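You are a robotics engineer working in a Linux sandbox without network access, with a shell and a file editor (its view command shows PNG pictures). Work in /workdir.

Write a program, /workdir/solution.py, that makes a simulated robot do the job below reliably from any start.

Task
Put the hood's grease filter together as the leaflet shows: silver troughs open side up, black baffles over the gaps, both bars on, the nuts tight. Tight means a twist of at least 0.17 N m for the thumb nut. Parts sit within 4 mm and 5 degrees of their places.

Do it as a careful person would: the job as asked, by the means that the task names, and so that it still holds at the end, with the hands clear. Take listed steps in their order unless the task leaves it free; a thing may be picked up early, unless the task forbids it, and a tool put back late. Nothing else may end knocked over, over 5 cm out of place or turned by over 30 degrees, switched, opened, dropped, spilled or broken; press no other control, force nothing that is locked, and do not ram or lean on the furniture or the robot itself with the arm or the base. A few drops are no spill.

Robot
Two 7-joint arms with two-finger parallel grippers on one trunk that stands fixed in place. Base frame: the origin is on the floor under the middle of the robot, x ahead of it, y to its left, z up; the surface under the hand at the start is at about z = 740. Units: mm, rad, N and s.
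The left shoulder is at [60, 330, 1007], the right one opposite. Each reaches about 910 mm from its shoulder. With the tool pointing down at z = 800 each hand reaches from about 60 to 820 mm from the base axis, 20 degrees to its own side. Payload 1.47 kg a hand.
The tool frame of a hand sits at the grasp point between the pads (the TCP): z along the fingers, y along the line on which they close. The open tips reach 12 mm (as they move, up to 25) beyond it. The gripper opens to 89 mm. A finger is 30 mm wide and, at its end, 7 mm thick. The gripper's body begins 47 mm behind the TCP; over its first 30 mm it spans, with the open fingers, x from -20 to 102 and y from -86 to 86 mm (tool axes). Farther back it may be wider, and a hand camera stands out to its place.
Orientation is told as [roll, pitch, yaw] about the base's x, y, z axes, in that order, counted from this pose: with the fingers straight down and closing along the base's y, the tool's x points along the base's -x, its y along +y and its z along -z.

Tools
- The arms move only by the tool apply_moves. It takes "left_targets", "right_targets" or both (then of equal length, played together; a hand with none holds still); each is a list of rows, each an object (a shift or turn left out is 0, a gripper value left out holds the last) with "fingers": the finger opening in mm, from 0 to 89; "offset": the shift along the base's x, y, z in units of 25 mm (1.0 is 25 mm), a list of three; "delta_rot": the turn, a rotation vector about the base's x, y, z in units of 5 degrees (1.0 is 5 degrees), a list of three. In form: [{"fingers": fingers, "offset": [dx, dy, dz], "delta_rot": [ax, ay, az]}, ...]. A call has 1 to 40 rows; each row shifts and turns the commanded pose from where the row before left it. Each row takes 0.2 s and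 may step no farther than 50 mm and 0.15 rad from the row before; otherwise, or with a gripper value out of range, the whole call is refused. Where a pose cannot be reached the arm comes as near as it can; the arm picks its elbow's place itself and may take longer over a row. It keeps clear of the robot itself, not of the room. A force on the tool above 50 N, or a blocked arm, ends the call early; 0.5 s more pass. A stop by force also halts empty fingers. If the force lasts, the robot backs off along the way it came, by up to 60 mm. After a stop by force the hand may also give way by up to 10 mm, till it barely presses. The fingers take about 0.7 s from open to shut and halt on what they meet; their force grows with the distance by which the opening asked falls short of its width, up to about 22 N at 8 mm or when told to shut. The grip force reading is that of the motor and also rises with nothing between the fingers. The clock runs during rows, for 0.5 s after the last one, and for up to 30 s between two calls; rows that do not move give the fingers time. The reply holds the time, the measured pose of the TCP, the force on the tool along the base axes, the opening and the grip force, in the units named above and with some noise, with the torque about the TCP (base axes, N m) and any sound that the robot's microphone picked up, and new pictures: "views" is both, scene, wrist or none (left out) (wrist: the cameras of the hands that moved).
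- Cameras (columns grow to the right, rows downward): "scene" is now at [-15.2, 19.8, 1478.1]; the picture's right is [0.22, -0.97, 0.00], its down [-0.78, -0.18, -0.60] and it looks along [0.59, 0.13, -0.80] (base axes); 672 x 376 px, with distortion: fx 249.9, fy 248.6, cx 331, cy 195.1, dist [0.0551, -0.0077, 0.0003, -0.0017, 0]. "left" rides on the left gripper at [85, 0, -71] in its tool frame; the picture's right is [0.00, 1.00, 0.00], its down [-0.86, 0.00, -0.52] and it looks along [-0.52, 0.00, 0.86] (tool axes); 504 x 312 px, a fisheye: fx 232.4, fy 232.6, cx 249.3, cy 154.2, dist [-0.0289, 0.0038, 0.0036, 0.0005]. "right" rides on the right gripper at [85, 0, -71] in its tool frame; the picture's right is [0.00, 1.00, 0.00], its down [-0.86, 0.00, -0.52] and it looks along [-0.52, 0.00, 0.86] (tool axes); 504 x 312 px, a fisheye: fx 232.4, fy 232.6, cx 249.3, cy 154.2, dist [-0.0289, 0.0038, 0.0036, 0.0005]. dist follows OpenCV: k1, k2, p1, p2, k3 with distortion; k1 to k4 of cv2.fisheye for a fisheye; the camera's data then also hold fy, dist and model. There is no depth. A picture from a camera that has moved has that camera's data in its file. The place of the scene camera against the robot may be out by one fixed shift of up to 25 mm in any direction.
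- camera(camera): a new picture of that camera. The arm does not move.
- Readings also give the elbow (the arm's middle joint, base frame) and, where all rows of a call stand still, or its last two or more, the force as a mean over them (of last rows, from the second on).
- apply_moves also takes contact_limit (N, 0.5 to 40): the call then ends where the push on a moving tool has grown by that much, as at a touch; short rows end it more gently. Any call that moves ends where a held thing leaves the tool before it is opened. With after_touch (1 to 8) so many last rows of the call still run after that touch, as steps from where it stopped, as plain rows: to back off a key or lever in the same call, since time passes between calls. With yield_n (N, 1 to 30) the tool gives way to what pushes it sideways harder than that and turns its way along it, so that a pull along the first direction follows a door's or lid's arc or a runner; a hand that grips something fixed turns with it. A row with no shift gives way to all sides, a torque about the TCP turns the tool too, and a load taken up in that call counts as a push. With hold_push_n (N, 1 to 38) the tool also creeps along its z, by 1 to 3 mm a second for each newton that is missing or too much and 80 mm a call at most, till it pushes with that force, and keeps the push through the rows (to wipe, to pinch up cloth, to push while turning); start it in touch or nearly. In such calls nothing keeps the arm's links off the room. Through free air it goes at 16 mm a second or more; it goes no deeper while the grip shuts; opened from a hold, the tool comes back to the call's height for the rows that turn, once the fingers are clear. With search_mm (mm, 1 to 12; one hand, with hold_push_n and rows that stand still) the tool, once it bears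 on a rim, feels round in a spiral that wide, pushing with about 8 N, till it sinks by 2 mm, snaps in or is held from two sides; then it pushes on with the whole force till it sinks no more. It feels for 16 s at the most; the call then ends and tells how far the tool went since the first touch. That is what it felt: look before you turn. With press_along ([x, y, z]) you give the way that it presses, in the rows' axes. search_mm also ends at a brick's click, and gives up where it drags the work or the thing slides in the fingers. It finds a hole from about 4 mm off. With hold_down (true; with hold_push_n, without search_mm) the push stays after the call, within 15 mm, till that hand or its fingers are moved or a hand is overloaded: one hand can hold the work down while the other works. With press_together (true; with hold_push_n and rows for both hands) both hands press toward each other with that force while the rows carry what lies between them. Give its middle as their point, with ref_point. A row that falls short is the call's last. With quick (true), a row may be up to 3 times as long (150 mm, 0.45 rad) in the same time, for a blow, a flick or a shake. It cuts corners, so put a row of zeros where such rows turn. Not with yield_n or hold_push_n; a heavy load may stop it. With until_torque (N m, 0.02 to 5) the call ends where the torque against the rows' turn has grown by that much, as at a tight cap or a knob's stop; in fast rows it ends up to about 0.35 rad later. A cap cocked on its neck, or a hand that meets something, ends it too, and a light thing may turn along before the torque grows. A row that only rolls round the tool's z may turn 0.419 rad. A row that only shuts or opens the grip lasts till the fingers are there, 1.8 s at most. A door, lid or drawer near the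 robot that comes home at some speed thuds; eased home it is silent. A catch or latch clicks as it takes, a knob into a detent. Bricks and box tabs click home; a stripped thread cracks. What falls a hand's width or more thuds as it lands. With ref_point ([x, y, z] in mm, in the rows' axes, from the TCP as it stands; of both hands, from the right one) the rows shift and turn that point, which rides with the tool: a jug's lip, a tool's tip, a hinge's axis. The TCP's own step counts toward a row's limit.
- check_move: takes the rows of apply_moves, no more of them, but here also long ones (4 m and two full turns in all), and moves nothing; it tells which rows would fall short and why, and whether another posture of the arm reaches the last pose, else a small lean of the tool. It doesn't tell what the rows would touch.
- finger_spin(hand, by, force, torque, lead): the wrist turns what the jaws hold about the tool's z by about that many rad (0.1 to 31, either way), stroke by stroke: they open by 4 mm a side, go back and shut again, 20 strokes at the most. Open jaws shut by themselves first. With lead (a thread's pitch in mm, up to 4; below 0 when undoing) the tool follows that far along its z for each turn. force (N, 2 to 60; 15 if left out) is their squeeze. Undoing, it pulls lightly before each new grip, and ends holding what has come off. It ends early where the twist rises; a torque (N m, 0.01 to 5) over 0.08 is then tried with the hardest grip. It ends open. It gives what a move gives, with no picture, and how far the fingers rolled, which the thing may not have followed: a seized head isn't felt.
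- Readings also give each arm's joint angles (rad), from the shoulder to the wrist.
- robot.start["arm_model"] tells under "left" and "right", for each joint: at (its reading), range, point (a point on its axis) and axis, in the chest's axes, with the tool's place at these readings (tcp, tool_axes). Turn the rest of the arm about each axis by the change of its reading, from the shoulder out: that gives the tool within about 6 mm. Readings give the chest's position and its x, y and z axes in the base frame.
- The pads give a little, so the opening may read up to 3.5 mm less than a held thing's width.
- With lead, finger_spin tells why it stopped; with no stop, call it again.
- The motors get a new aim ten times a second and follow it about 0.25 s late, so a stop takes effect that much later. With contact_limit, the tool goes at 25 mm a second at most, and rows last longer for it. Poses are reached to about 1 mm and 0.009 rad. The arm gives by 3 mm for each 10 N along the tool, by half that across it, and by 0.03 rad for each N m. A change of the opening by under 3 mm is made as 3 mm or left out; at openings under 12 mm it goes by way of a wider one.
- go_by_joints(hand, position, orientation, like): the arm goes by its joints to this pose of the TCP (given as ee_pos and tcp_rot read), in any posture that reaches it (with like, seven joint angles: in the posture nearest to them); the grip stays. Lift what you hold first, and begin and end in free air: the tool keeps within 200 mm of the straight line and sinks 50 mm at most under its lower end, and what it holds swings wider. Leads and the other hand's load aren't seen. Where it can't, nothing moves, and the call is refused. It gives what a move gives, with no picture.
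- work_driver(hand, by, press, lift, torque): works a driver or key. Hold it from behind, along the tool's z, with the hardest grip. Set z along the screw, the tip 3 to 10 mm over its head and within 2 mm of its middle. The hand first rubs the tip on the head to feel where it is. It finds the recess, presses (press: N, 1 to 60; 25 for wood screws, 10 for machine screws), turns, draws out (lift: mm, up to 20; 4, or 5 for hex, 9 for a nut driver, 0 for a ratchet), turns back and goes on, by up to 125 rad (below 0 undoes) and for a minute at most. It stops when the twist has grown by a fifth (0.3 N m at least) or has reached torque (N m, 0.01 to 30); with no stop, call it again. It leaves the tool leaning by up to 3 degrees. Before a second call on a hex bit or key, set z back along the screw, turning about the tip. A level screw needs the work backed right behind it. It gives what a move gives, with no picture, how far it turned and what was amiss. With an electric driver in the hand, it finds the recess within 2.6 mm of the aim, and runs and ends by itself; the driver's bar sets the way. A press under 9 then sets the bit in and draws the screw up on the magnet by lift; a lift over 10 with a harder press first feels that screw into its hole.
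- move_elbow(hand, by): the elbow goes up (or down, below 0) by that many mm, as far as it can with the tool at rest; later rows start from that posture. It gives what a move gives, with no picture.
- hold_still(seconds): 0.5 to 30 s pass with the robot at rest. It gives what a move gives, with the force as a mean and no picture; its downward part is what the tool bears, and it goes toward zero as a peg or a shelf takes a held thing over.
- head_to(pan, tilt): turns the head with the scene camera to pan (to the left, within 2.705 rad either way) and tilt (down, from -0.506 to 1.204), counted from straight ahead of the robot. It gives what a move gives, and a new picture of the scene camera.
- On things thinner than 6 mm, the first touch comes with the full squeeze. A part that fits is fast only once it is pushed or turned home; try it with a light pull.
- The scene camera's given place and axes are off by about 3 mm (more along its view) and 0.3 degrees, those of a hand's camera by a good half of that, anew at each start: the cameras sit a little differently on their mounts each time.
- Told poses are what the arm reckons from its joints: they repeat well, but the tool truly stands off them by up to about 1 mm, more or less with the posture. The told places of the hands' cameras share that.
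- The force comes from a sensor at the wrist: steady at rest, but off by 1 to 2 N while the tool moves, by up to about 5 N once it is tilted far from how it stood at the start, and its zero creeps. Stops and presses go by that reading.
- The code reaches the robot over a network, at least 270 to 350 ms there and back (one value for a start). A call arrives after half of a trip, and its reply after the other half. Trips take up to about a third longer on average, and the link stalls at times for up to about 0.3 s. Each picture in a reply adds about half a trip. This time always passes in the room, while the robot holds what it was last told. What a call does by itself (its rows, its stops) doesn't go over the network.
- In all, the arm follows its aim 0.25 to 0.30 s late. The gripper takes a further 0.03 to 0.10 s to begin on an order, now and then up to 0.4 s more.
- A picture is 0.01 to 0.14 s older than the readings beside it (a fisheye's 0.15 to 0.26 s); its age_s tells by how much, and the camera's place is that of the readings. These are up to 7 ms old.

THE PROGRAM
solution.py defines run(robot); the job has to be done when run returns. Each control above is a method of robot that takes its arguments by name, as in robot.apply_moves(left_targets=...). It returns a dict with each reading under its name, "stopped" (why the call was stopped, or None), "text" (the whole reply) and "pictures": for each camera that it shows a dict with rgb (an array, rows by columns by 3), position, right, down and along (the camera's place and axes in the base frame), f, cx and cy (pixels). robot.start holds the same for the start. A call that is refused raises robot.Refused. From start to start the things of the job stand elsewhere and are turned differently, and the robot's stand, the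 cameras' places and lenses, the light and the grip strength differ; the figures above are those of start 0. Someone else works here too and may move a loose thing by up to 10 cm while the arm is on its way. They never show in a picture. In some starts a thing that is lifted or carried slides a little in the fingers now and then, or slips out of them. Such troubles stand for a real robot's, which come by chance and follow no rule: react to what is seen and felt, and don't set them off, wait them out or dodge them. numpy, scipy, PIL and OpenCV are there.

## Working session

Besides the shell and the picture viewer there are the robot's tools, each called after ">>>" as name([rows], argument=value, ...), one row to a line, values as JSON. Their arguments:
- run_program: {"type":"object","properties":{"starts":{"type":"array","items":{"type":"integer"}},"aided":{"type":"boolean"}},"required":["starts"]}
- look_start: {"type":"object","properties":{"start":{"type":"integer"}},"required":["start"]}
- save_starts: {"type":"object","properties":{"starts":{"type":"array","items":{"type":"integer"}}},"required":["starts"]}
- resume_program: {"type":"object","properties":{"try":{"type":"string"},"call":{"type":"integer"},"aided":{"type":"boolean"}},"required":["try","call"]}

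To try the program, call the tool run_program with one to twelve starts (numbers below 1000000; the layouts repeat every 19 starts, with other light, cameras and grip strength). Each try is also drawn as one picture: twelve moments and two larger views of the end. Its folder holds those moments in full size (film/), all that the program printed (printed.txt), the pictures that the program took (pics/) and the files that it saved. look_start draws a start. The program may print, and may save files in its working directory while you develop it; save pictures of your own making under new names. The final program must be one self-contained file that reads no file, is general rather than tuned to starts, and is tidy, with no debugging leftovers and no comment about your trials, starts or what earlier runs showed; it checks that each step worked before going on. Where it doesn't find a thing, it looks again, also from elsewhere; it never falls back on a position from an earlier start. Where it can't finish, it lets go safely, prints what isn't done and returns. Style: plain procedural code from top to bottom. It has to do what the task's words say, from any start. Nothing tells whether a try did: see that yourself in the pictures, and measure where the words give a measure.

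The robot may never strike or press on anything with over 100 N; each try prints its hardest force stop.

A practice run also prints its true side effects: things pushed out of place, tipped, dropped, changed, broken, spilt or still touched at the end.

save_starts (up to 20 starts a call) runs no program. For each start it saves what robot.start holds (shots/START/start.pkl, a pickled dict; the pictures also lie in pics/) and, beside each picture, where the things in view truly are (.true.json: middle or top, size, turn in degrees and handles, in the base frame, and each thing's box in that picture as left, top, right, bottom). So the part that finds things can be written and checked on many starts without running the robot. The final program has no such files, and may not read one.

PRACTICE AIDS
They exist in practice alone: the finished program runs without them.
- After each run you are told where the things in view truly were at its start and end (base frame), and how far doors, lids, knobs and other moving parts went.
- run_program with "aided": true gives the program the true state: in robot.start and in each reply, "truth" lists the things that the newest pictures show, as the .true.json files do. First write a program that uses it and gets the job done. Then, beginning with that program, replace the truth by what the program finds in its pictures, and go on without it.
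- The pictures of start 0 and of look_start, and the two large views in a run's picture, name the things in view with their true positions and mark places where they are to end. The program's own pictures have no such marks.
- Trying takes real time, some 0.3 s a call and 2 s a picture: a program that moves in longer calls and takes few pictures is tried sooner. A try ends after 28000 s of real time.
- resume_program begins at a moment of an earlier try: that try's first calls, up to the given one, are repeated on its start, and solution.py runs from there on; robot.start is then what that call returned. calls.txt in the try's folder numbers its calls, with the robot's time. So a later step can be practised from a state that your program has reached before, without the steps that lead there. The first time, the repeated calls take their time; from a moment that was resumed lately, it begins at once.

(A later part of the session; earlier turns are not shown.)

```bash
cd /workdir && cat src/30_pictures.py src/40_fit.py
```

```text
# ---------------------------------------------------------------- pictures of the hand cameras

MOUNT = shift(85, 0, -71) @ turn(y=-31.1) @ turn(z=90)


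def pixels(view, points):
    """Fisheye projection of points in the camera's frame."""
    x, y, z = np.moveaxis(points, -1, 0)
    radius = np.hypot(x, y) + 1e-9
    angle = np.arctan2(radius, z)
    k, a2 = view.dist, np.minimum(angle, 1.4) ** 2
    scale = angle * (1 + a2 * (k[0] + a2 * (k[1] + a2 * (k[2] + a2 * k[3])))) / radius
    return np.stack([x * scale, y * scale], -1) * view.focal + view.centre


def project(view, points):
    return pixels(view, carry(inverse(view.camera), points))


def sample(image, places, mode=cv2.INTER_LINEAR):
    places = places.astype(np.float32)
    return cv2.remap(image, places[..., 0], places[..., 1], mode, borderMode=cv2.BORDER_REPLICATE)


def in_sight(view, places):
    return sample(view.open, places[None], cv2.INTER_NEAREST)[0] > 0


def make_view(picture, opening, mount_error):
    """A picture with its camera's pose, its tool's pose and the mask of what the gripper leaves open."""
    told = np.eye(4)
    told[:3] = np.stack([picture[key] for key in ("right", "down", "along", "position")], 1)
    told[:3, :3] = Rotation.from_matrix(told[:3, :3]).as_matrix()
    rgb = np.asarray(picture["rgb"])
    view = SimpleNamespace(told=told, camera=told @ mount_error, tool=told @ inverse(MOUNT), dist=picture["dist"],
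                           focal=np.array([picture["f"], picture["fy"]]), centre=np.array([picture["cx"], picture["cy"]]),
                           log=cv2.GaussianBlur(np.log(rgb.astype(np.float32) + 20), (0, 0), 0.6), rgb=rgb)
    height, width = rgb.shape[:2]
    rows, columns = np.mgrid[:height, :width]
    shut = (np.hypot(columns - width / 2, rows - height / 2) > width / 2 - 4) | (rows > height - 20)
    shut = shut.astype(np.uint8)
    shut[[0, -1]] = shut[:, [0, -1]] = 1
    for hull in finger_hulls(opening):
        outline = pixels(view, carry(inverse(MOUNT @ mount_error), hull))
        cv2.fillConvexPoly(shut, cv2.convexHull(np.round(outline).astype(np.int32)), 1)
    view.open = 1 - cv2.dilate(shut, np.ones((7, 7), np.uint8))
    return view


# ---------------------------------------------------------------- fitting a shape to the edges in pictures

def visible_edges(view, kind, pose, others):
    """The part's edge points that this view shows, and where in the picture."""
    edges = edges_from(kind, (inverse(pose) @ view.camera)[:3, 3])
    points = carry(pose, edges[:, :3])
    places = project(view, points)
    keep = in_sight(view, places)
    for other in others:
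        if keep.any() and apart(other.pose, pose) < 300:
            local = inverse(other.pose)
            keep[keep] = ~blocked(carry(local, points[keep]), (local @ view.camera)[:3, 3], SHAPES[other.kind].boxes)
    return edges[keep], places[keep]


def edge_profiles(view, kind, pose, others, reach):
    """Across each visible edge point: the picture's edges nearby, and how the point moves with the pose."""
    edges, places = visible_edges(view, kind, pose, others)
    if len(edges) < 4:
        return None
    points = edges[:, :3]
    to_camera = inverse(view.camera) @ pose
    slopes = np.stack([pixels(view, carry(to_camera, points + step)) - places for step in 0.1 * np.eye(3)], -1) / 0.1
    along = unit(np.einsum("nij,nj->ni", slopes, edges[:, 3:]))
    across = along[:, ::-1] * (1, -1)
    pull = np.einsum("ni,nij->nj", across, slopes)
    steps = np.arange(-reach - 1, reach + 1.1, 0.5)
    strip = sum(sample(view.log, places[:, None] + steps[:, None] * across[:, None] + k * along[:, None],
                       cv2.INTER_CUBIC) for k in (-1.5, 0, 1.5)) / 3
    contrast = np.sqrt(((strip[:, 2:] - strip[:, :-2]) ** 2).mean(2))
    before, middle, after = contrast[:, :-2], contrast[:, 1:-1], contrast[:, 2:]
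    peak = (middle > before) & (middle >= after)
    offset = steps[2:-2] + peak * 0.25 * (before - after) / np.minimum(before - 2 * middle + after, -1e-9)
    return SimpleNamespace(offset=offset, strength=peak * middle ** 2 / (middle ** 2 + 0.03 ** 2),
                           motion=np.hstack([pull, np.radians(np.cross(points, pull))]))


def all_profiles(views, kind, pose, others, reach):
    found = [p for p in (edge_profiles(view, kind, pose, others, reach) for view in views) if p]
    return SimpleNamespace(**{key: np.vstack([vars(p)[key] for p in found]) for key in vars(found[0])}) if found else None


def attraction(profiles, moved, blur):
    """For each edge point: how far off the picture's edge lies, its weight, and how well they agree."""
    miss = profiles.offset - moved[:, None]
    match = profiles.strength * np.exp(-miss ** 2 / (2 * blur ** 2))
    total = match.sum(1)
    return (match * miss).sum(1) / (total + 1e-9), total / (total + 0.15), match.max(1)


def best_jump(profiles, freedom, reach):
    """The change of pose, among many tried, that lays the most edge points on edges."""
    blur = np.exp(-np.arange(-8, 9) ** 2 / (2 * 2.6 ** 2)).astype(np.float32)
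    table = cv2.filter2D(profiles.strength.astype(np.float32), -1, blur[None], borderType=cv2.BORDER_CONSTANT)
    table = np.pad(np.minimum(table, 1), ((0, 0), (1, 1)), constant_values=0.15)
    random = np.random.default_rng(0)
    rows = np.arange(0, len(table), 1 + len(table) // 500)
    best = np.zeros((1, 6))
    for spread in (1.0, 0.5, 0.25, 0.12):
        tries = np.vstack([best, np.repeat(best, 800 // len(best), 0) + random.normal(size=(800, 6)) * freedom * spread])
        columns = np.clip(np.round(2 * (tries @ profiles.motion[rows].T + reach) + 1), 0, table.shape[1] - 1)
        merit = table[rows, columns.astype(int)].mean(1) - 0.003 * ((tries / freedom) ** 2).sum(1)
        best = tries[np.argsort(-merit)[:8]]
    return best[0]


def fit(kind, pose, views, freedom, others=(), reach=10):
    """The pose near the given one that matches the pictures best, with the share of edges that agree.

    freedom gives the expected error along and about the part's own axes (mm, degrees)."""
    freedom = np.maximum(np.array(freedom, float), 1e-4)
    profiles = all_profiles(views, kind, pose, others, reach)
    if profiles is None:
        return pose, 0.0
    change = best_jump(profiles, freedom, reach)
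    for blurs in ((1.6, 1.6, 1.2, 1.2), (1.0, 1.0, 0.8, 0.8)):
        profiles = all_profiles(views, kind, pose @ nudge(change), others, 4)
        if profiles is None:
            return pose, 0.0
        step = np.zeros(6)
        for blur in blurs:
            miss, weight, _ = attraction(profiles, profiles.motion @ step, blur)
            weighted = profiles.motion.T * weight * min(1.0, 60 / len(weight))
            step += np.linalg.solve(weighted @ profiles.motion + np.diag(freedom ** -2),
                                    weighted @ miss - (change + step) / freedom ** 2)
        change = change + step
    return pose @ nudge(change), float(attraction(profiles, profiles.motion @ step, 1.0)[2].mean())


def calibrate(views, frame):
    """How the camera sits on its mount, from views of the frame with the wrist turned differently."""
    freedom = np.array([5, 5, 0.1, 0.05, 0.05, 2] + [2.5, 2.5, 3] + [0.17] * 3)
    seen = [fit("frame", frame, [view], (4, 4, 3, 0, 0, 0.7), reach=14)[0] for view in views]
    matrix = np.vstack([np.hstack([frame[:3, :2], -view.told[:3, :3]]) for view in views])
    first = np.linalg.lstsq(matrix, np.hstack([(pose - frame)[:3, 3] for pose in seen]), rcond=None)[0]
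    change = np.r_[first[:2], 0, 0, 0, np.median([yaw_of(inverse(frame) @ pose) for pose in seen]), first[2:], 0, 0, 0]
    for blur in (2, 1.5, 1.2, 1, 1, 0.8):
        pose = frame @ nudge(change[:6])
        matrix, pull = np.diag(freedom ** -2), -change / freedom ** 2
        for view in views:
            view.camera = view.told @ nudge(change[6:])
            profiles = edge_profiles(view, "frame", pose, (), 5)
            local = inverse(pose) @ view.camera
            as_frame = [local @ nudge(-0.01 * step) @ inverse(local) for step in np.eye(6)]
            as_frame = np.array([np.r_[m[:3, 3], turn_of(m)] / 0.01 for m in as_frame])
            motion = np.hstack([profiles.motion, profiles.motion @ as_frame.T])
            miss, weight, _ = attraction(profiles, np.zeros(len(motion)), blur)
            matrix += 0.2 * (motion.T * weight) @ motion
            pull += 0.2 * (motion.T * weight) @ miss
        change += np.linalg.solve(matrix, pull)
    return nudge(change[6:]), frame @ nudge(change[:6])
```

```bash
cd /workdir && cat src/50_search.py src/60_arm.py
```

```text
# ---------------------------------------------------------------- searching pictures for the parts

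CELL = 2.0


def grid_of(x_range, y_range):
    return np.dstack(np.meshgrid(np.arange(*x_range, CELL), np.arange(*y_range, CELL), indexing="ij"))


def overhead(views, grid, z):
    """The views laid onto a level plane: colour, and edges as complex numbers of twice their direction."""
    points = np.dstack([grid, np.full(grid.shape[:2], z)])
    edges, colour, total = 0, 0, 1e-6
    for view in views:
        places, distance = project(view, points), np.linalg.norm(points - view.camera[:3, 3], axis=2)
        weight = sample(view.open, places, cv2.INTER_NEAREST) * (250 * (view.camera[2, 3] - z) / distance ** 2) ** 2
        image = sample(view.log, places)
        along = cv2.Sobel(image, -1, 1, 0, scale=0.25) - 1j * cv2.Sobel(image, -1, 0, 1, scale=0.25)
        edges = edges + weight * (along ** 2).mean(2) / ((abs(along) ** 2).mean(2) + 0.06 ** 2)
        colour, total = colour + weight[..., None] * image, total + weight
    red, green, blue = np.moveaxis(colour / total[..., None], 2, 0)
    return SimpleNamespace(grid=grid, z=z, edges=edges / (total + 0.03), seen=total > 0.03,
                           wood=red - green, brass=green - blue - 1.6 * (red - green))


def peaks(merit, spacing, least, count):
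    """The cells of the best local maxima."""
    merit = merit.astype(np.float32)
    cells = np.argwhere((merit >= cv2.dilate(merit, np.ones((spacing, spacing), np.uint8))) & (merit > least))
    return sorted(map(tuple, cells), key=lambda cell: -merit[cell])[:count]


def sweep(maps, kind, height, count):
    """The poses at which the part's edges of this height lie best on the edges of the maps."""
    edges = SHAPES[kind].edges
    edges = edges[(np.abs(edges[:, 2] - height) < 1.5) & (edges[:, 5] == 0)]
    rows, columns = maps[0].edges.shape
    size = [fft.next_fast_len(n + 90) for n in (rows, columns)]
    spectra = [fft.fft2(cv2.GaussianBlur(m.edges.real, (0, 0), 0.7) + 1j * cv2.GaussianBlur(m.edges.imag, (0, 0), 0.7),
                        size).astype(np.complex64) for m in maps]
    best, choice = np.zeros((rows, columns)), np.zeros((rows, columns, 2))
    for yaw in np.arange(0, 180, 2.0):
        spin = np.exp(1j * np.radians(yaw))
        points = (edges[:, 0] + 1j * edges[:, 1]) * spin / CELL
        stencil = np.zeros(size, np.complex64)
        np.add.at(stencil, (np.round(points.real).astype(int), np.round(points.imag).astype(int)),
                  ((edges[:, 3] + 1j * edges[:, 4]) * spin) ** 2 / len(edges))
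        stencil = fft.fft2(stencil).conj()
        for plane, spectrum in zip(maps, spectra):
            merit = fft.ifft2(spectrum * stencil).real[:rows, :columns]
            choice[merit > best] = yaw, plane.z - height
            best = np.maximum(best, merit)
    return [(best[cell], shift(*maps[0].grid[cell], choice[cell][1]) @ turn(z=choice[cell][0]))
            for cell in peaks(best, 9, 0.15, count)]


def nearest(views, pose, count):
    return sorted(views, key=lambda view: apart(view.camera, pose))[:count]


def colours(views, pose, points):
    """The logarithms of red, green and blue at those points of a part that the views show."""
    found = []
    for view in views:
        places = project(view, carry(pose, points))
        found.append(sample(view.log, places[None])[0][in_sight(view, places)])
    return np.vstack(found)


def finish(views, kind, pose):
    """How far a long part's surface looks like wood, and how bright it is against its surroundings."""
    length, width, height = SHAPES[kind].size / 2
    top = {"trough": 7, "baffle": 14, "bar": 5}[kind]
    start = 40 if kind == "bar" else 0
    inside = colours(views, pose, np.vstack([line((a * start, 5 * b, top), (a * (length - 18), 5 * b, top))[:, :3]
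                                             for a, b in SIGNS]))
    around = colours(views, pose, np.vstack([line((0, b * (width + 15), 0), (a * length, b * (width + 15), 0))[:, :3]
                                             for a, b in SIGNS]))
    if min(len(inside), len(around)) < 10:
        return 1.0, 0.0
    return np.percentile(inside[:, 0] - inside[:, 1], 75), np.median(inside[:, 0]) - np.percentile(around[:, 0], 70)


def footprint(part, margin=0.0):
    """The outline of a part from above."""
    length, width, height = SHAPES[part.kind].size
    corners = carry(part.pose, [(a * (length / 2 + margin), b * (width / 2 + margin), z)
                                for a, b in SIGNS for z in (0, height)])
    return cv2.convexHull(corners[:, :2].astype(np.float32))


def overlap(a, b, margin=0.0):
    return cv2.intersectConvexConvex(footprint(a, margin), footprint(b))[0] > 0


def identify(views, pose, freedom, others=()):
    """The trough or baffle near this pose: the black one shows its back and the silver one its inside."""
    fits = {kind: fit(kind, pose, views, freedom, others) for kind in ("trough", "baffle")}
    form = max(fits, key=lambda kind: fits[kind][1])
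    wood, brightness = finish(views, form, fits[form][0])
    kind = "trough" if brightness + 2 * (fits["trough"][1] - fits["baffle"][1]) > -0.7 else "baffle"
    return SimpleNamespace(kind=kind, pose=fits[kind][0], score=fits[kind][1] * (wood < 0.12))


def long_parts(views, maps):
    """Everything in the maps that may be a trough, a baffle or a bar."""
    found = []
    for merit, pose in sweep(maps[1:], "baffle", 14, 50):
        part = identify(nearest(views, pose, 4), pose, (5, 2, 4, 6, 1.5, 1))
        part.score += merit - 0.6
        found.append(part)
    for merit, pose in sweep(maps[:2], "bar", 5, 10):
        near = nearest(views, pose, 4)
        pose, score = fit("bar", pose, near, (5, 2, 4, 2, 1, 1))
        found.append(SimpleNamespace(kind="bar", pose=pose, score=(score + merit - 0.6) * (finish(near, "bar", pose)[0] < 0.12)))
    return found
# ---------------------------------------------------------------- moving the arms

def tool_pose(job, hand):
    pose = shift(*job.reading[hand + "_ee_pos"])
    pose[:3, :3] = Rotation.from_euler("xyz", job.reading[hand + "_tcp_rot"]).as_matrix()
    return pose @ FINGERS_DOWN


def opening(job, hand):
    return job.reading[hand + "_gripper_width"]


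def upright(x, y, z, yaw):
    """The tool's pose with its fingers straight down."""
    return shift(x, y, z) @ turn(z=yaw) @ FINGERS_DOWN


def lean_and_yaw(hand, tool):
    """A tool's orientation as a lean after a yaw, the yaw counted within the range of the wrist."""
    axis = np.cross(UP, -tool[:3, 2])
    lean = unit(axis) * np.degrees(np.arctan2(np.linalg.norm(axis), -tool[2, 2]))
    yaw = yaw_of(turn(*-lean) @ tool @ FINGERS_DOWN)
    return lean, SIDE[hand] * ((SIDE[hand] * yaw + 25) % 360 - 25)


def stretch(hand, tool):
    """The distance from the shoulder to the wrist that this pose needs; the arm gives 649 mm."""
    to_shoulder = np.array([60, 330 * SIDE[hand], 1007]) - carry(tool, (0, 0, -247))
    along = to_shoulder @ tool[:3, 2]
    return float(np.hypot(along, np.linalg.norm(to_shoulder - along * tool[:3, 2]) - 76))


def row(start, end):
    return {"offset": ((end[:3, 3] - start[:3, 3]) / 25).tolist(), "delta_rot": (turn_of(end @ inverse(start)) / 5).tolist()}


def rows_through(hand, poses, step):
    """Rows that lead the tool through the poses in straight lines."""
    rows = []
    for start, end in zip(poses, poses[1:]):
        (lean0, yaw0), (lean1, yaw1) = lean_and_yaw(hand, start), lean_and_yaw(hand, end)
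        way = end[:3, 3] - start[:3, 3]
        count = int(max(np.linalg.norm(way) / step, (abs(yaw1 - yaw0) + np.linalg.norm(lean1 - lean0)) / 7.5)) + 1
        between = [shift(*start[:3, 3] + s * way) @ turn(*lean0 + s * (lean1 - lean0))
                   @ turn(z=yaw0 + s * (yaw1 - yaw0)) @ FINGERS_DOWN for s in np.linspace(0, 1, count + 1)]
        rows += [row(a, b) for a, b in zip(between, between[1:])]
    return rows


def play(job, hand, rows, **options):
    """Run the rows; tell whether they ran to their end."""
    for first in range(0, len(rows), 40):
        job.reading = job.robot.apply_moves(**{hand + "_targets": rows[first:first + 40]}, **options)
        if job.reading["stopped"]:
            return False
    return True


def move(job, hand, *poses, fingers=None, step=30.0, **options):
    rows = rows_through(hand, [tool_pose(job, hand), *poses], step)
    if fingers is not None:
        rows[0]["fingers"] = float(fingers)
    return play(job, hand, rows, **options)


def set_fingers(job, hand, width):
    play(job, hand, [{"fingers": float(width)}, {}])


def look(job, hand):
    picture = job.robot.camera(camera=hand)["pictures"][hand]
    return make_view(picture, opening(job, hand), job.mount_error[hand])


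def park(job, hand):
    """Bring the arm to its side of the table, in a posture from which the wrist can turn both ways."""
    job.reading = job.robot.go_by_joints(hand=hand, position=[400, 400 * SIDE[hand], 1000],
                                         orientation=[0, 0, SIDE[hand] * np.pi / 2], like=[-0.2, -0.3, 0, 2.2, 0, 1.1, -1.8])
```

```bash
cd /workdir && cat dev.py aid.py && cat exp6.py
```

```text
import glob,json,pickle,os,sys
for _f in sorted(glob.glob('/workdir/src/*.py')): exec(compile(open(_f).read(),_f,'exec'))
def loadpic(path):
    p=json.load(open(path+'.json')); p['rgb']=cv2.imread(path+'.png')[:,:,::-1].copy(); return p
def save(name,ims,cols=2):
    H=max(i.shape[0] for i in ims); W=max(i.shape[1] for i in ims); rows=(len(ims)+cols-1)//cols
    M=np.zeros((rows*H,cols*W,3),np.uint8)
    for k,i in enumerate(ims): M[k//cols*H:k//cols*H+i.shape[0],k%cols*W:k%cols*W+i.shape[1]]=i
    cv2.imwrite('/workdir/tmp/'+name,M[:,:,::-1])
def draw(view,parts,s=2,mask=False,label=''):
    im=cv2.resize(view.rgb,None,fx=s,fy=s,interpolation=cv2.INTER_CUBIC)
    if mask:
        for c in cv2.findContours(cv2.resize(view.open,None,fx=s,fy=s),cv2.RETR_LIST,cv2.CHAIN_APPROX_NONE)[0]: cv2.drawContours(im,[c],0,(0,255,255),1)
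    col={'frame':(0,255,0),'trough':(0,200,255),'baffle':(255,0,255),'bar':(255,255,0),'nut':(255,0,0)}
    for k,pose in parts:
        e=edges_from(k,(inverse(pose)@view.camera)[:3,3]); uv=project(view,carry(pose,e[:,:3]))
        for u in uv[in_sight(view,uv)]:
            x,y=int((u[0]+.5)*s),int((u[1]+.5)*s); im[y:y+1+(s>=2),x:x+1+(s>=2)]=col.get(k,(255,255,255))
    cv2.putText(im,label,(3,14),0,0.45,(0,255,0),1)
    return im
DATA={int(p.split('start')[1].split('/')[0]):p for p in sorted(glob.glob('/workdir/runs/*/data.pkl'))}
def data(n): return pickle.load(open(DATA[n],'rb'))
def views_of(L): return [make_view(p,w,np.eye(4)) for h,p,w,t in L]
exec(open('/workdir/aid.py').read())
def put(im,txt):
    im=im.copy(); cv2.putText(im,str(txt),(3,14),0,0.45,(0,255,0),1); return im
def match(parts,pose,kinds,tol=6):
    for p in parts:
        if p.kind in kinds and apart(p.pose,pose)<tol and (p.kind=='nut' or abs((yaw_of(p.pose)-yaw_of(pose)+90)%180-90)<3): return p
def balanced(D):
    V=views_of(D['survey']); W=[]
    for h in (0,1):
        px=np.vstack([v.log[v.open>0][::20] for v in V[5*h:5*h+5]]); px=px[px[:,0]>np.median(px[:,0])]; u=px[:,0]-px[:,1]
        g=px[u<np.percentile(u,50)]; w=np.median(g-g[:,1:2],0); W.append(w)
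        for v in V[5*h:5*h+5]: v.log=v.log-w
    return V,W
def patch(v,c,r=30,s=3,parts=()):
    u=project(v,np.array(c,float)); im=draw(v,parts,s) if parts else cv2.resize(v.rgb,None,fx=s,fy=s,interpolation=cv2.INTER_CUBIC)
    return cv2.getRectSubPix(im,(2*r*s,2*r*s),(float(u[0]*s),float(u[1]*s)))
import pickle
KIND={'filter frame':'frame','silver trough':'trough','black baffle':'baffle','clamp bar':'bar','thumb nut':'nut'}
def truth_parts(T):
    out=[]
    for t in T:
        if t['name'] not in KIND: continue
        k=KIND[t['name']]; c=t['centre']
        out.append(SimpleNamespace(kind=k,tilt=t['tilt'],pose=shift(c[0],c[1],c[2]-t['size'][2]/2)@turn(z=t['yaw']+(90 if k in('trough','baffle') else 0))))
    return out
def newjob(robot):
    return SimpleNamespace(robot=robot,reading=robot.start,mount_error={'left':np.eye(4),'right':np.eye(4)})
def show(p): return '(%.1f %.1f %.1f | %.2f %.2f %.2f)'%(*p[:3,3],*Rotation.from_matrix(p[:3,:3]).as_euler('xyz',degrees=True))
def info(job,h):
    r=job.reading; return '%s F%s T%s w%.1f %s'%(r[h+'_ee_pos'],r[h+'_wrist_force'],r[h+'_ft_torque'],r[h+'_gripper_width'],' | '.join(l for l in r['text'].split('\n') if not l.startswith(('left','right','time','chest','head'))))
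def aligned(hand,pose,x,z):
    for flip in (0,180):
        g=pose@turn(z=flip)@shift(x,0,z)@FINGERS_DOWN
        if 45<=SIDE[hand]*lean_and_yaw(hand,g)[1]<225: return g
def run(robot):
    job=newjob(robot); parts=truth_parts(robot.start['truth'])
    frame=[p for p in parts if p.kind=='frame'][0]
    park(job,'left'); park(job,'right'); print(job.reading['left_joint angles'],job.reading['right_joint angles'])
    for h in ('right','left'):
        V=[]
        for yaw in (60,150,240):
            move(job,h,upright(frame.pose[0,3],frame.pose[1,3],850,SIDE[h]*yaw)); V.append(look(job,h))
        job.mount_error[h],frame.pose=calibrate(V,frame.pose); print(h,show(job.mount_error[h]),show(frame.pose))
        park(job,h)
    done=[frame]
    for kind,hands in (('trough',['left']*5),('baffle',['right']*4),('bar',['left','right'])):
        places=list(PLACES[kind])
        for h in hands:
            part=max([p for p in parts if p.kind==kind and p not in done],key=lambda p:p.pose[1,3]*SIDE[h]-0.1*p.pose[0,3]) if 0 else max([p for p in parts if p.kind==kind and not any(p is d for d in done)],key=lambda p:p.pose[1,3]*SIDE[h]-p.pose[0,3])
            k=int(np.argmax([(frame.pose@q)[1,3]*SIDE[h] for q in places])); place=places.pop(k)
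            off,hz,wide={'trough':(-15,27.5,42),'baffle':(-15,27.5,42),'bar':(0,32.5,30)}[kind]
            g=aligned(h,part.pose,off,hz)
            move(job,h,shift(z=90)@g,fingers=89); V=[look(job,h)]
            move(job,h,shift(0,0,40)@g@shift(20,30,0)); V.append(look(job,h))
            part.pose,sc=fit(kind,part.pose,V,(2,2,1,.3,.3,1)); 
            g=aligned(h,part.pose,off,hz)
            move(job,h,shift(z=25)@g,fingers=wide); move(job,h,g,step=8,contact_limit=4); set_fingers(job,h,0)
            print(kind,show(part.pose),'%.2f'%sc,'grip',info(job,h))
            hold=inverse(tool_pose(job,h))@part.pose
            move(job,h,shift(z=50)@g,step=20)
            target=aligned(h,frame.pose@place,0,0)@FINGERS_DOWN
            hold=hold if hold[0,0]<0 else hold@turn(z=180)
            lift={'trough':24,'baffle':18,'bar':19}[kind]
            t=shift(z=lift)@target@inverse(hold)
            inward=np.sign((inverse(t)@frame.pose)[1,3])
            A=t@shift(15,0,-20) if kind!='bar' else t@shift(30,45*inward,-45)
            move(job,h,shift(z=10)@A,A); v=look(job,h)
            held,sc=fit(kind,v.tool@hold,[v],(3,.3,1.5,.15,1,.4)); hold=inverse(v.tool)@held
            frame.pose,sf=fit('frame',frame.pose,[v],(1.5,1.5,.5,.05,.05,.4),done[1:]+[SimpleNamespace(kind=kind,pose=held)])
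            target=aligned(h,frame.pose@place,0,0)@FINGERS_DOWN
            print('   hold',show(hold@turn(y=180)),'%.2f'%sc,'frame',show(frame.pose),'%.2f'%sf)
            t=shift(z=lift)@target@inverse(hold)
            for it in range(4):
                play(job,h,rows_through(h,[v.tool,t],20))
                v=look(job,h); e=inverse(shift(z=lift)@target)@v.tool@hold
                print('   err',show(e))
                if abs(e[0,3])<.4 and abs(e[1,3])+1.7*abs(yaw_of(e))<.7: break
            z0=tool_pose(job,h)[2,3]
            play(job,h,[{'offset':[0,0,-3/25]}]*(lift//3+2),contact_limit=3)
            print('   down %.1f of %d'%(z0-tool_pose(job,h)[2,3],lift),info(job,h)[:75])
            set_fingers(job,h,wide-4)
            move(job,h,shift(z=45)@tool_pose(job,h),step=15); v=look(job,h)
            part.pose,sc=fit(kind,target,[v],(1,1,1,.5,.5,.5),done); print('   seat',show(inverse(target)@part.pose),'%.2f'%sc)
            done.append(part)
            if kind=='bar': park(job,h)
        park(job,h)
    pickle.dump((job.mount_error,done),open('state.pkl','wb'))
```

```bash
cd /workdir && cat exp8.py && echo ------- && cat an8.py && echo ------- && cat an11.py && echo ------- && cat an12.py && ls; ls runs
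```

```text
def leaned(hand,tool,pivot,limit=630):
    out=unit(np.r_[pivot[:2]-(60,330*SIDE[hand]),0])
    for lean in range(0,50,2):
        t=shift(*pivot)@turn(*np.cross(out,UP)*lean)@shift(*-pivot)@tool
        if stretch(hand,t)<=limit: break
    return t
def run(robot):
    job=newjob(robot); parts=truth_parts(robot.start['truth']); D={'truth':robot.start['truth'],'survey':[],'cal':[],'nuts':[]}
    frame=[p for p in parts if p.kind=='frame'][0]
    def snap(h):
        r=robot.camera(camera=h); D['truth_end']=r['truth']; return (h,r['pictures'][h],opening(job,h),r['truth'])
    park(job,'left'); park(job,'right')
    for h in ('left','right'):
        s=SIDE[h]
        for x,y in ((520,480),(680,390),(520,260),(680,130),(520,0)):
            move(job,h,upright(x,y*s,950,90*s)); D['survey'].append(snap(h))
        for yaw in (60,150,240):
            move(job,h,leaned(h,upright(min(frame.pose[0,3],620),frame.pose[1,3],850,s*yaw),frame.pose[:3,3])); D['cal'].append(snap(h))
        if h=='left': park(job,h)
    move(job,h,shift(z=60)@tool_pose(job,h))
    for n in [p for p in parts if p.kind=='nut']:
        c=n.pose[:3,3]+(0,0,7); V=[]
        for yaw in ((50,150,250) if c[0]<650 else (45,90,120)):
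            move(job,h,leaned(h,upright(c[0],c[1],c[2]+85,s*yaw)@shift(-15,0,0),c)); V.append(snap(h))
        D['nuts'].append((c,n.tilt,V))
    pickle.dump(D,open('data.pkl','wb'))
-------
exec(open('dev.py').read())
def plane_img(v,pose,us,vs):
    U,W=np.meshgrid(us,vs); P=carry(pose,np.stack([U,W,0*U],-1)); uv=project(v,P)
    return sample(v.log,uv),sample(v.open,uv,cv2.INTER_NEAREST)>0
def sweep(V,x,yaw,lean,y0):
    pose=shift(x,y0,740)@turn(z=yaw-90)@turn(x=90-lean)
    I=[];M=[]
    for v in V:
        im,m=plane_img(v,pose,np.arange(-260,260,3.),np.arange(0,240,3.)); g=im.mean(2); g=cv2.GaussianBlur(g,(0,0),1)-cv2.GaussianBlur(g,(0,0),4)
        m=cv2.erode(m.astype(np.uint8),np.ones((7,7)))>0; I.append(g*m); M.append(m)
    I=np.array(I); M=np.array(M); n=M.sum(0); s=I.sum(0); q=(I**2).sum(0)
    return (s**2-q).sum()/((q*(n-1)).sum()+1e-9),pose
from scipy.optimize import minimize
ims=[]
for n in (13,3,9,17,4,0):
    D=data(n); V=views_of(D['survey']); V=[V[k] for k in (2,3,4,7,8,9)]; fr=[p for p in truth_parts(D['truth']) if p.kind=='frame'][0]; y0=fr.pose[1,3]
    best=max((sweep(V,x,0,l,y0)[0],x,l) for x in range(760,920,6) for l in (10,15,20,25,30))
    r=minimize(lambda p:-sweep(V,p[0],p[1],p[2],y0)[0],[best[1],0,best[2]],method='Nelder-Mead',options=dict(initial_simplex=np.array([best[1],0,best[2]])+np.vstack([np.zeros(3),np.diag([4,2,2])]),xatol=.2,fatol=1e-3))
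    print(n,best,r.x.round(1),-r.fun,fr.pose[:2,3]); pose=sweep(V,*r.x,y0)[1]
    L=[plane_img(v,pose,np.arange(-300,300,1.5),np.arange(340,-30,-1.5)) for v in V]
    A=np.array([np.where(m[...,None],np.exp(i)-20,np.nan) for i,m in L]); ims.append(put(np.nan_to_num(np.nanmedian(A,0)).clip(0,255).astype(np.uint8),n))
save('m.png',ims,3)
-------
exec(open('dev.py').read())
grid=grid_of((250,1000),(-650,700))
for n in DATA:
    D=data(n); V,W=balanced(D); parts=truth_parts(D['truth'])
    M=[overhead(V,grid,z) for z in (745,754,763)]
    pose=sweep(M[2:],'frame',23,1)[0][1]; pose,sf=fit('frame',pose,nearest(V,pose,4),(3,3,.5,.1,.1,1)); kept=[SimpleNamespace(kind='frame',pose=pose)]
    for p in sorted(long_parts(V,M),key=lambda p:-p.score):
        if p.score>0.3 and not any(overlap(p,q,-2) for q in kept): kept.append(p)
    s='%2d f%.2f %d'%(n,sf,match(parts,pose,['frame'],3) is not None)
    for k in ('trough','baffle','bar'):
        L=[p for p in kept if p.kind==k]; T=[p for p in L if match(parts,p.pose,[k])]; F=[p for p in L if not match(parts,p.pose,[k])]
        s+=' | %s %d min %.2f'%(k,len(T),min(p.score for p in T))+''.join(' F%.2f(%d,%d)'%(p.score,*p.pose[:2,3]) for p in F[:2])
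    b=cv2.blur(M[1].brass+M[2].brass,(7,7))/2*M[1].seen; s+=' | '+' '.join('%.2f%s'%(b[c],'' if match(parts,shift(*grid[c]),['nut'],8) else '(%d,%d)'%tuple(grid[c])) for c in peaks(b,11,0.05,7)[2:])
    print(s.replace('0.','.'))
-------
exec(open('dev.py').read())
import time
def brass(log): return log[...,1]-log[...,2]-1.6*(log[...,0]-log[...,1])
def nut_middle(views,guess):
    steps=np.stack(np.meshgrid(*[np.arange(-14,15,1.)]*3,indexing='ij'),-1).reshape(29,-1,3)+guess
    total=0
    for v in views:
        r=v.focal[0]*11.5/np.linalg.norm(v.camera[:3,3]-guess); k=int(r)+1
        disc=(np.hypot(*np.mgrid[-k:k+1,-k:k+1])<r).astype(np.float32)
        total=total+sample(cv2.filter2D(np.clip(brass(v.log)/0.15,0,1)*v.open,-1,disc/disc.sum()),project(v,steps))
    w=np.maximum(total-0.93*total.max(),0)
    return (steps*w[...,None]).sum((0,1))/w.sum(),total.max()/len(views)
def axis_pose(middle,tilt,az): return shift(*middle)@turn(z=az)@turn(y=tilt)@shift(z=-9.3)
HYP=[(t,a) for t,n in ((0,1),(25,6),(48,10),(90,14),(140,6),(180,1)) for a in np.arange(n)*360/n]
if __name__=='__main__':
  ims=[]
  for n in DATA:
    D=data(n); _,W=balanced(D); s='%2d'%n
    for c,t,L in D['nuts']:
        V=views_of(L); t0=time.time()
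        for v in V: v.log=v.log-W[1]; v.camera=v.told@pickle.load(open('tmp/CAL.pkl','rb'))[n][1]
        m,cover=nut_middle(V,c+(3,-3,2))
        R=sorted([fit('nut',axis_pose(m,*h),V,(1,1,1,12,12,0),reach=7) for h in HYP],key=lambda r:-r[1])
        p,sc=fit('nut',R[0][0],V,(1,1,1,4,4,0),reach=5)
        alt=[r for r in R if r[0][:3,2]@p[:3,2]<np.cos(np.radians(25))][0]
        s+=' | t%d %.0f az%.0f e%.1f c%.2f s%.2f/%.2f'%(t,tilt_of(p),np.degrees(np.arctan2(p[1,2],p[0,2])),np.linalg.norm(carry(p,(0,0,7.5))-c),cover,sc,alt[1])
        if abs(tilt_of(p)-t)>5: ims+=[put(patch(v,c,24,3,[('nut',p)]),'%d t%d'%(n,t)) for v in V]
    print(s.replace('0.','.'),'%.1f'%(time.time()-t0))
  if ims: save('m.png',ims,9)
__pycache__
aid.py
an10.py
an11.py
an12.py
an13.py
an14.py
an15.py
an4.py
an8.py
an9.py
build.sh
calib_dims.py
cam.py
crop.py
dev.py
exp1.py
exp2.py
exp3.py
exp4.py
exp5.py
exp6.py
exp7.py
exp8.py
lib0.py
list_truth.py
mont.py
pics
runs
shots
solution.py
src
start0
tmp
up.py
002_start1
003_start1
005_start1
006_start2
007_start1
008_start20
009_start6
010_start6
011_start6
012_start6
013_start6
014_start6
015_start6
016_start6
017_start0
017_start1
017_start10
017_start11
017_start13
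017_start14
017_start17
017_start18
017_start3
017_start4
017_start8
017_start9
```

```bash
cd /workdir && cat an14.py an15.py | head -60; cat list_truth.py; python3 list_truth.py 2>&1 | head -60; ls shots
```

```text
__name__='x'
exec(open('an12.py').read())
CAL=pickle.load(open('tmp/CAL.pkl','rb')); ims=[]
for n,k in ((0,2),(17,1),(14,3),(11,1)):
    D=data(n); _,W=balanced(D); c,t,L=D['nuts'][k]; V=views_of(L)
    for v in V: v.log=v.log-W[1]; v.camera=v.told@CAL[n][1]
    m,cover=nut_middle(V,c)
    R=sorted([fit('nut',axis_pose(m,*h),V,(1,1,1,12,12,0),reach=7) for h in HYP],key=lambda r:-r[1]); p=R[0][0]
    ims+=[put(patch(v,c,26,4,[('nut',p)]),'%d t%d'%(n,t)) for v in V]
    for v in V: v.rgb=np.dstack([(np.clip(brass(v.log)*2+.3,0,1)*255).astype(np.uint8)]*3)
    ims+=[patch(v,c,26,4,[('nut',p)]) for v in V]
save('m.png',ims,6)
__name__='x'
exec(open('an12.py').read())
CAL=pickle.load(open('tmp/CAL.pkl','rb')); S=[]
for n in DATA:
    D=data(n); _,W=balanced(D)
    for c,t,L in D['nuts']:
        V=views_of(L)
        for v in V: v.log=v.log-W[1]; v.camera=v.told@CAL[n][1]
        m,cover=nut_middle(V,c)
        p=shift(c[0],c[1],c[2]-7) if t==0 else max([fit('nut',axis_pose(m,*h),V,(1,1,1,12,12,0),reach=7) for h in HYP],key=lambda r:r[1])[0]
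        S.append((t,p,V))
src=open('src/20_models.py').read(); src=src[src.index('def nut_edges'):src.index('def edges_from')]
def setm(P):
    s=src.replace('ring(0, 0, 15 if','ring(0, 0, %f if'%P['top']).replace('2.9, 10','%f, 10'%P['hole']).replace('((12.4, 5, 15, 28), (6, 0, 5, 12))','((%f, %f, %f, 28), (%f, 0, %f, 12))'%(P['r'],P['lo'],P['hi'],P['rc'],P['lo'])).replace('< 12.1','< %f'%(P['r']-.3)).replace('- 10) < 4.9','- %f) < %f'%((P['lo']+P['hi'])/2,(P['hi']-P['lo'])/2-.1))
    exec(s,globals())
def ev(P):
    setm(P); return np.mean([fit('nut',p,V,(1,1,1,0,0,0) if t==0 else (1,1,1,2,2,0),reach=5)[1] for t,p,V in S])

fs=open('src/40_fit.py').read()
for P,sat in [(dict(top=15,hole=2.9,r=12.4,lo=5,hi=15,rc=6),'0.03'),(dict(top=15,hole=2.9,r=12.4,lo=5,hi=13.8,rc=7.2),'0.03'),(dict(top=15,hole=2.9,r=12.4,lo=5,hi=13.8,rc=7.2),'0.06'),(dict(top=15,hole=2.9,r=12.4,lo=5,hi=13.8,rc=7.2),'0.1'),(dict(top=15,hole=2.9,r=12.2,lo=5,hi=14.3,rc=7),'0.06'),(dict(top=15,hole=2.9,r=12,lo=5.5,hi=14.5,rc=7),'0.06')]:
    setm(P); exec(fs.replace('0.03 ** 2',sat+' ** 2')); E=[]; G=[]; Sc=[]
    for t,p0,V in S:
        m,cover=nut_middle(V,carry(p0,(0,0,8)))
        R=sorted([fit('nut',axis_pose(m,*h),V,(1,1,1,12,12,0),reach=7) for h in HYP],key=lambda r:-r[1])
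        p,sc=fit('nut',R[0][0],V,(1,1,1,4,4,0),reach=5)
        alt=[r for r in R if r[0][:3,2]@p[:3,2]<np.cos(np.radians(25))][0]
        E.append(abs(tilt_of(p)-t)); G.append(sc-alt[1]); Sc.append(sc)
    print(P,sat,np.sort(E)[[24,40,44,45,46,47]].round(1),np.sort(G)[:3].round(2),np.sort(Sc)[[0,24]].round(2))
import json,glob,pickle
for s in range(19):
    T={}
    for c in ['scene','left','right']:
        for t in json.load(open(f'shots/{s}/pics/000_{c}.true.json'))['things']:
            T[(t['name'],tuple(t['centre']))]=t
    st=pickle.load(open(f'shots/{s}/start.pkl','rb'))
    print('== start',s,st['left_ee_pos'],st['right_ee_pos'],st['head pan, tilt'])
    d={}
    for k,t in sorted(T.items()):
        d.setdefault(t['name'],[]).append('(%d,%d,%d|%d,%d)'%(*t['centre'],t['yaw'],t['tilt']))
        d.setdefault(t['name']+' size',set()).add(tuple(t['size']))
    for k,v in d.items():
        if 'size' not in k: print('  ',k[:8],len(v),' '.join(v), d[k+' size'])
== start 0 [437.8, 150.3, 996.4] [403.4, -226.6, 1069.1] [0.223, 0.927]
   black ba 4 (608,-185,755|2,0) (668,-183,755|2,0) (728,-181,755|2,0) (788,-180,755|2,0) {(31.0, 190.0, 14.0)}
   clamp ba 2 (666,495,759|1,0) (678,-321,759|2,0) {(268.0, 22.0, 22.0)}
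   filter f 1 (611,87,759|93,0) {(270.0, 200.0, 38.0)}
   silver t 5 (544,354,756|1,0) (664,357,756|1,0) (724,358,756|1,0) (784,359,756|1,0) (854,432,748|177,0) {(30.0, 190.0, 16.0)}
   thumb nu 4 (505,-157,751|136,44) (509,-322,749|71,15) (543,-236,755|80,0) (559,-99,755|116,0) {(25.0, 25.0, 15.0)}
== start 1 [380.3, 93.6, 1059.8] [394.7, -241.7, 1064.8] [-0.019, 0.897]
   black ba 4 (565,-240,755|-176,0) (615,-283,755|1,0) (673,-243,755|-174,0) (735,-279,755|1,0) {(31.0, 190.0, 14.0)}
   clamp ba 2 (623,-420,759|1,0) (630,403,759|0,0) {(268.0, 22.0, 22.0)}
   filter f 1 (581,11,759|10,0) {(270.0, 200.0, 38.0)}
   silver t 5 (458,247,755|-146,6) (565,265,756|0,0) (625,265,756|0,0) (685,265,756|0,0) (745,265,756|0,0) {(30.0, 190.0, 16.0)}
   thumb nu 4 (446,-259,752|-86,90) (478,-354,755|-174,0) (494,-261,755|-89,0) (678,-370,755|-179,0) {(25.0, 25.0, 15.0)}
== start 2 [450.7, 106.1, 1032.4] [391.8, -244.8, 1054.5] [0.014, 0.901]
   black ba 4 (602,-258,755|1,0) (662,-257,755|1,0) (736,-235,755|-177,0) (782,-254,755|1,0) {(31.0, 190.0, 14.0)}
   clamp ba 2 (522,-387,759|0,0) (728,405,759|176,0) {(268.0, 22.0, 22.0)}
   filter f 1 (655,10,759|163,0) {(270.0, 200.0, 38.0)}
   silver t 5 (525,279,756|-1,0) (585,278,756|-1,0) (645,278,756|-1,0) (705,277,756|-1,0) (765,276,756|-1,0) {(30.0, 190.0, 16.0)}
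   thumb nu 4 (507,-228,755|-93,0) (507,-165,755|-149,0) (539,-276,755|-32,0) (546,-171,755|-15,0) {(25.0, 25.0, 15.0)}
== start 3 [595.1, 259.8, 986.5] [550.5, -259.3, 993.5] [0.288, 0.71]
   black ba 4 (646,-183,755|0,0) (706,-182,755|0,0) (766,-182,755|0,0) (826,-181,755|0,0) {(31.0, 190.0, 14.0)}
   clamp ba 2 (627,510,759|-175,0) (770,-323,759|175,0) {(268.0, 22.0, 22.0)}
   filter f 1 (682,91,759|-84,0) {(270.0, 200.0, 38.0)}
   silver t 5 (605,365,756|0,0) (665,365,756|0,0) (725,365,756|0,0) (785,365,756|0,0) (851,442,756|15,0) {(30.0, 190.0, 16.0)}
   thumb nu 4 (573,-190,755|-46,0) (586,-103,755|-90,0) (587,-268,755|-90,0) (897,-230,747|94,0) {(25.0, 25.0, 15.0)}
== start 4 [381.7, 88.0, 1071.2] [568.3, -290.9, 984.4] [-0.023, 0.88]
   black ba 4 (538,-240,755|8,0) (597,-232,755|8,0) (657,-224,755|8,0) (725,-217,755|-176,0) {(31.0, 190.0, 14.0)}
   clamp ba 2 (621,-368,759|8,0) (628,457,759|-1,0) {(268.0, 22.0, 22.0)}
   filter f 1 (629,41,759|-170,0) {(270.0, 200.0, 38.0)}
   silver t 5 (502,320,756|-1,0) (562,320,756|-1,0) (622,319,756|-1,0) (742,318,756|-1,0) (797,377,753|2,18) {(30.0, 190.0, 16.0)}
   thumb nu 4 (453,-372,751|11,45) (459,-180,755|-30,0) (475,-223,755|-82,0) (494,-283,755|-165,0) {(25.0, 25.0, 15.0)}
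== start 5 [422.9, 186.6, 1013.2] [448.1, -223.9, 1077.7] [0.208, 0.918]
   black ba 4 (552,-172,755|-3,0) (611,-175,755|-3,0) (671,-178,755|-3,0) (731,-182,755|-3,0) {(31.0, 190.0, 14.0)}
   clamp ba 2 (609,-313,759|-3,0) (618,506,759|-3,0) {(268.0, 22.0, 22.0)}
   filter f 1 (572,91,759|-90,0) {(270.0, 200.0, 38.0)}
   silver t 5 (486,375,756|-3,0) (546,372,756|-3,0) (605,368,756|-3,0) (665,365,756|-3,0) (742,373,756|-10,0) {(30.0, 190.0, 16.0)}
   thumb nu 4 (447,-74,752|-98,90) (462,-142,755|-8,0) (490,-198,755|-93,0) (509,-96,755|141,0) {(25.0, 25.0, 15.0)}
== start 6 [434.6, 158.7, 1038.2] [402.1, -228.5, 1091.0] [0.058, 0.899]
   black ba 4 (551,-235,755|5,0) (611,-230,755|5,0) (671,-225,755|5,0) (731,-221,755|5,0) {(31.0, 190.0, 14.0)}
   clamp ba 2 (606,452,759|3,0) (627,-367,759|5,0) {(268.0, 22.0, 22.0)}
   filter f 1 (591,38,759|-91,0) {(270.0, 200.0, 38.0)}
   silver t 5 (488,308,756|3,0) (548,311,756|3,0) (608,314,756|3,0) (667,317,756|3,0) (727,320,756|3,0) {(30.0, 190.0, 16.0)}
   thumb nu 4 (445,-270,752|92,90) (456,-323,751|84,46) (460,-199,755|-37,0) (460,-143,755|-66,0) {(25.0, 25.0, 15.0)}
== start 7 [449.3, 114.5, 1034.1] [407.0, -219.6, 1048.9] [0.07, 0.916]
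   black ba 4 (565,-235,755|0,0) (625,-235,755|0,0) (685,-235,755|0,0) (745,-235,755|0,0) {(31.0, 190.0, 14.0)}
   clamp ba 2 (524,-370,759|-1,0) (638,461,759|7,0) {(268.0, 22.0, 22.0)}
   filter f 1 (589,57,759|-175,0) {(270.0, 200.0, 38.0)}
   silver t 5 (485,293,756|-177,0) (557,323,756|3,0) (617,327,756|3,0) (677,330,756|3,0) (737,333,756|3,0) {(30.0, 190.0, 16.0)}
   thumb nu 4 (461,-320,749|-136,14) (476,-137,755|47,0) (505,-320,755|-90,0) (746,-374,755|134,0) {(25.0, 25.0, 15.0)}
== start 8 [375.3, 109.3, 1076.5] [410.8, -213.0, 1046.7] [0.005, 0.881]
   black ba 4 (565,-235,755|0,0) (625,-235,755|0,0) (685,-235,755|0,0) (745,-235,755|0,0) {(31.0, 190.0, 14.0)}
   clamp ba 2 (630,-373,759|0,0) (630,453,759|0,0) {(268.0, 22.0, 22.0)}
   filter f 1 (582,44,759|-7,0) {(270.0, 200.0, 38.0)}
   silver t 5 (454,329,752|0,17) (550,286,756|3,0) (625,315,756|0,0) (685,315,756|0,0) (765,265,756|176,0) {(30.0, 190.0, 16.0)}
   thumb nu 4 (459,-120,747|-118,0) (463,-293,751|168,45) (473,-230,755|-126,0) (509,-156,755|57,0) {(25.0, 25.0, 15.0)}
== start 9 [461.0, 44.1, 985.7] [476.8, -427.6, 997.0] [-0.12, 0.876]
   black ba 4 (557,-328,755|-3,0) (617,-331,755|-3,0) (677,-334,755|-3,0) (737,-337,755|-3,0) {(31.0, 190.0, 14.0)}
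   clamp ba 2 (615,-469,759|-3,0) (646,353,759|-1,0) {(268.0, 22.0, 22.0)}
   filter f 1 (608,-64,759|-92,0) {(270.0, 200.0, 38.0)}
   silver t 5 (470,208,756|4,0) (530,213,756|4,0) (590,217,756|4,0) (649,222,756|4,0) (709,227,756|4,0) {(30.0, 190.0, 16.0)}
   thumb nu 4 (444,-288,752|-84,90) (485,-234,755|10,0) (493,-410,755|-93,0) (517,-307,755|-92,0) {(25.0, 25.0, 15.0)}
0
1
10
11
12
13
14
15
16
17
18
19
2
20
21
22
23
24
25
26
27
28
29
3
30
31
32
33
34
35
36
37
38
4
5
6
7
8
9
```

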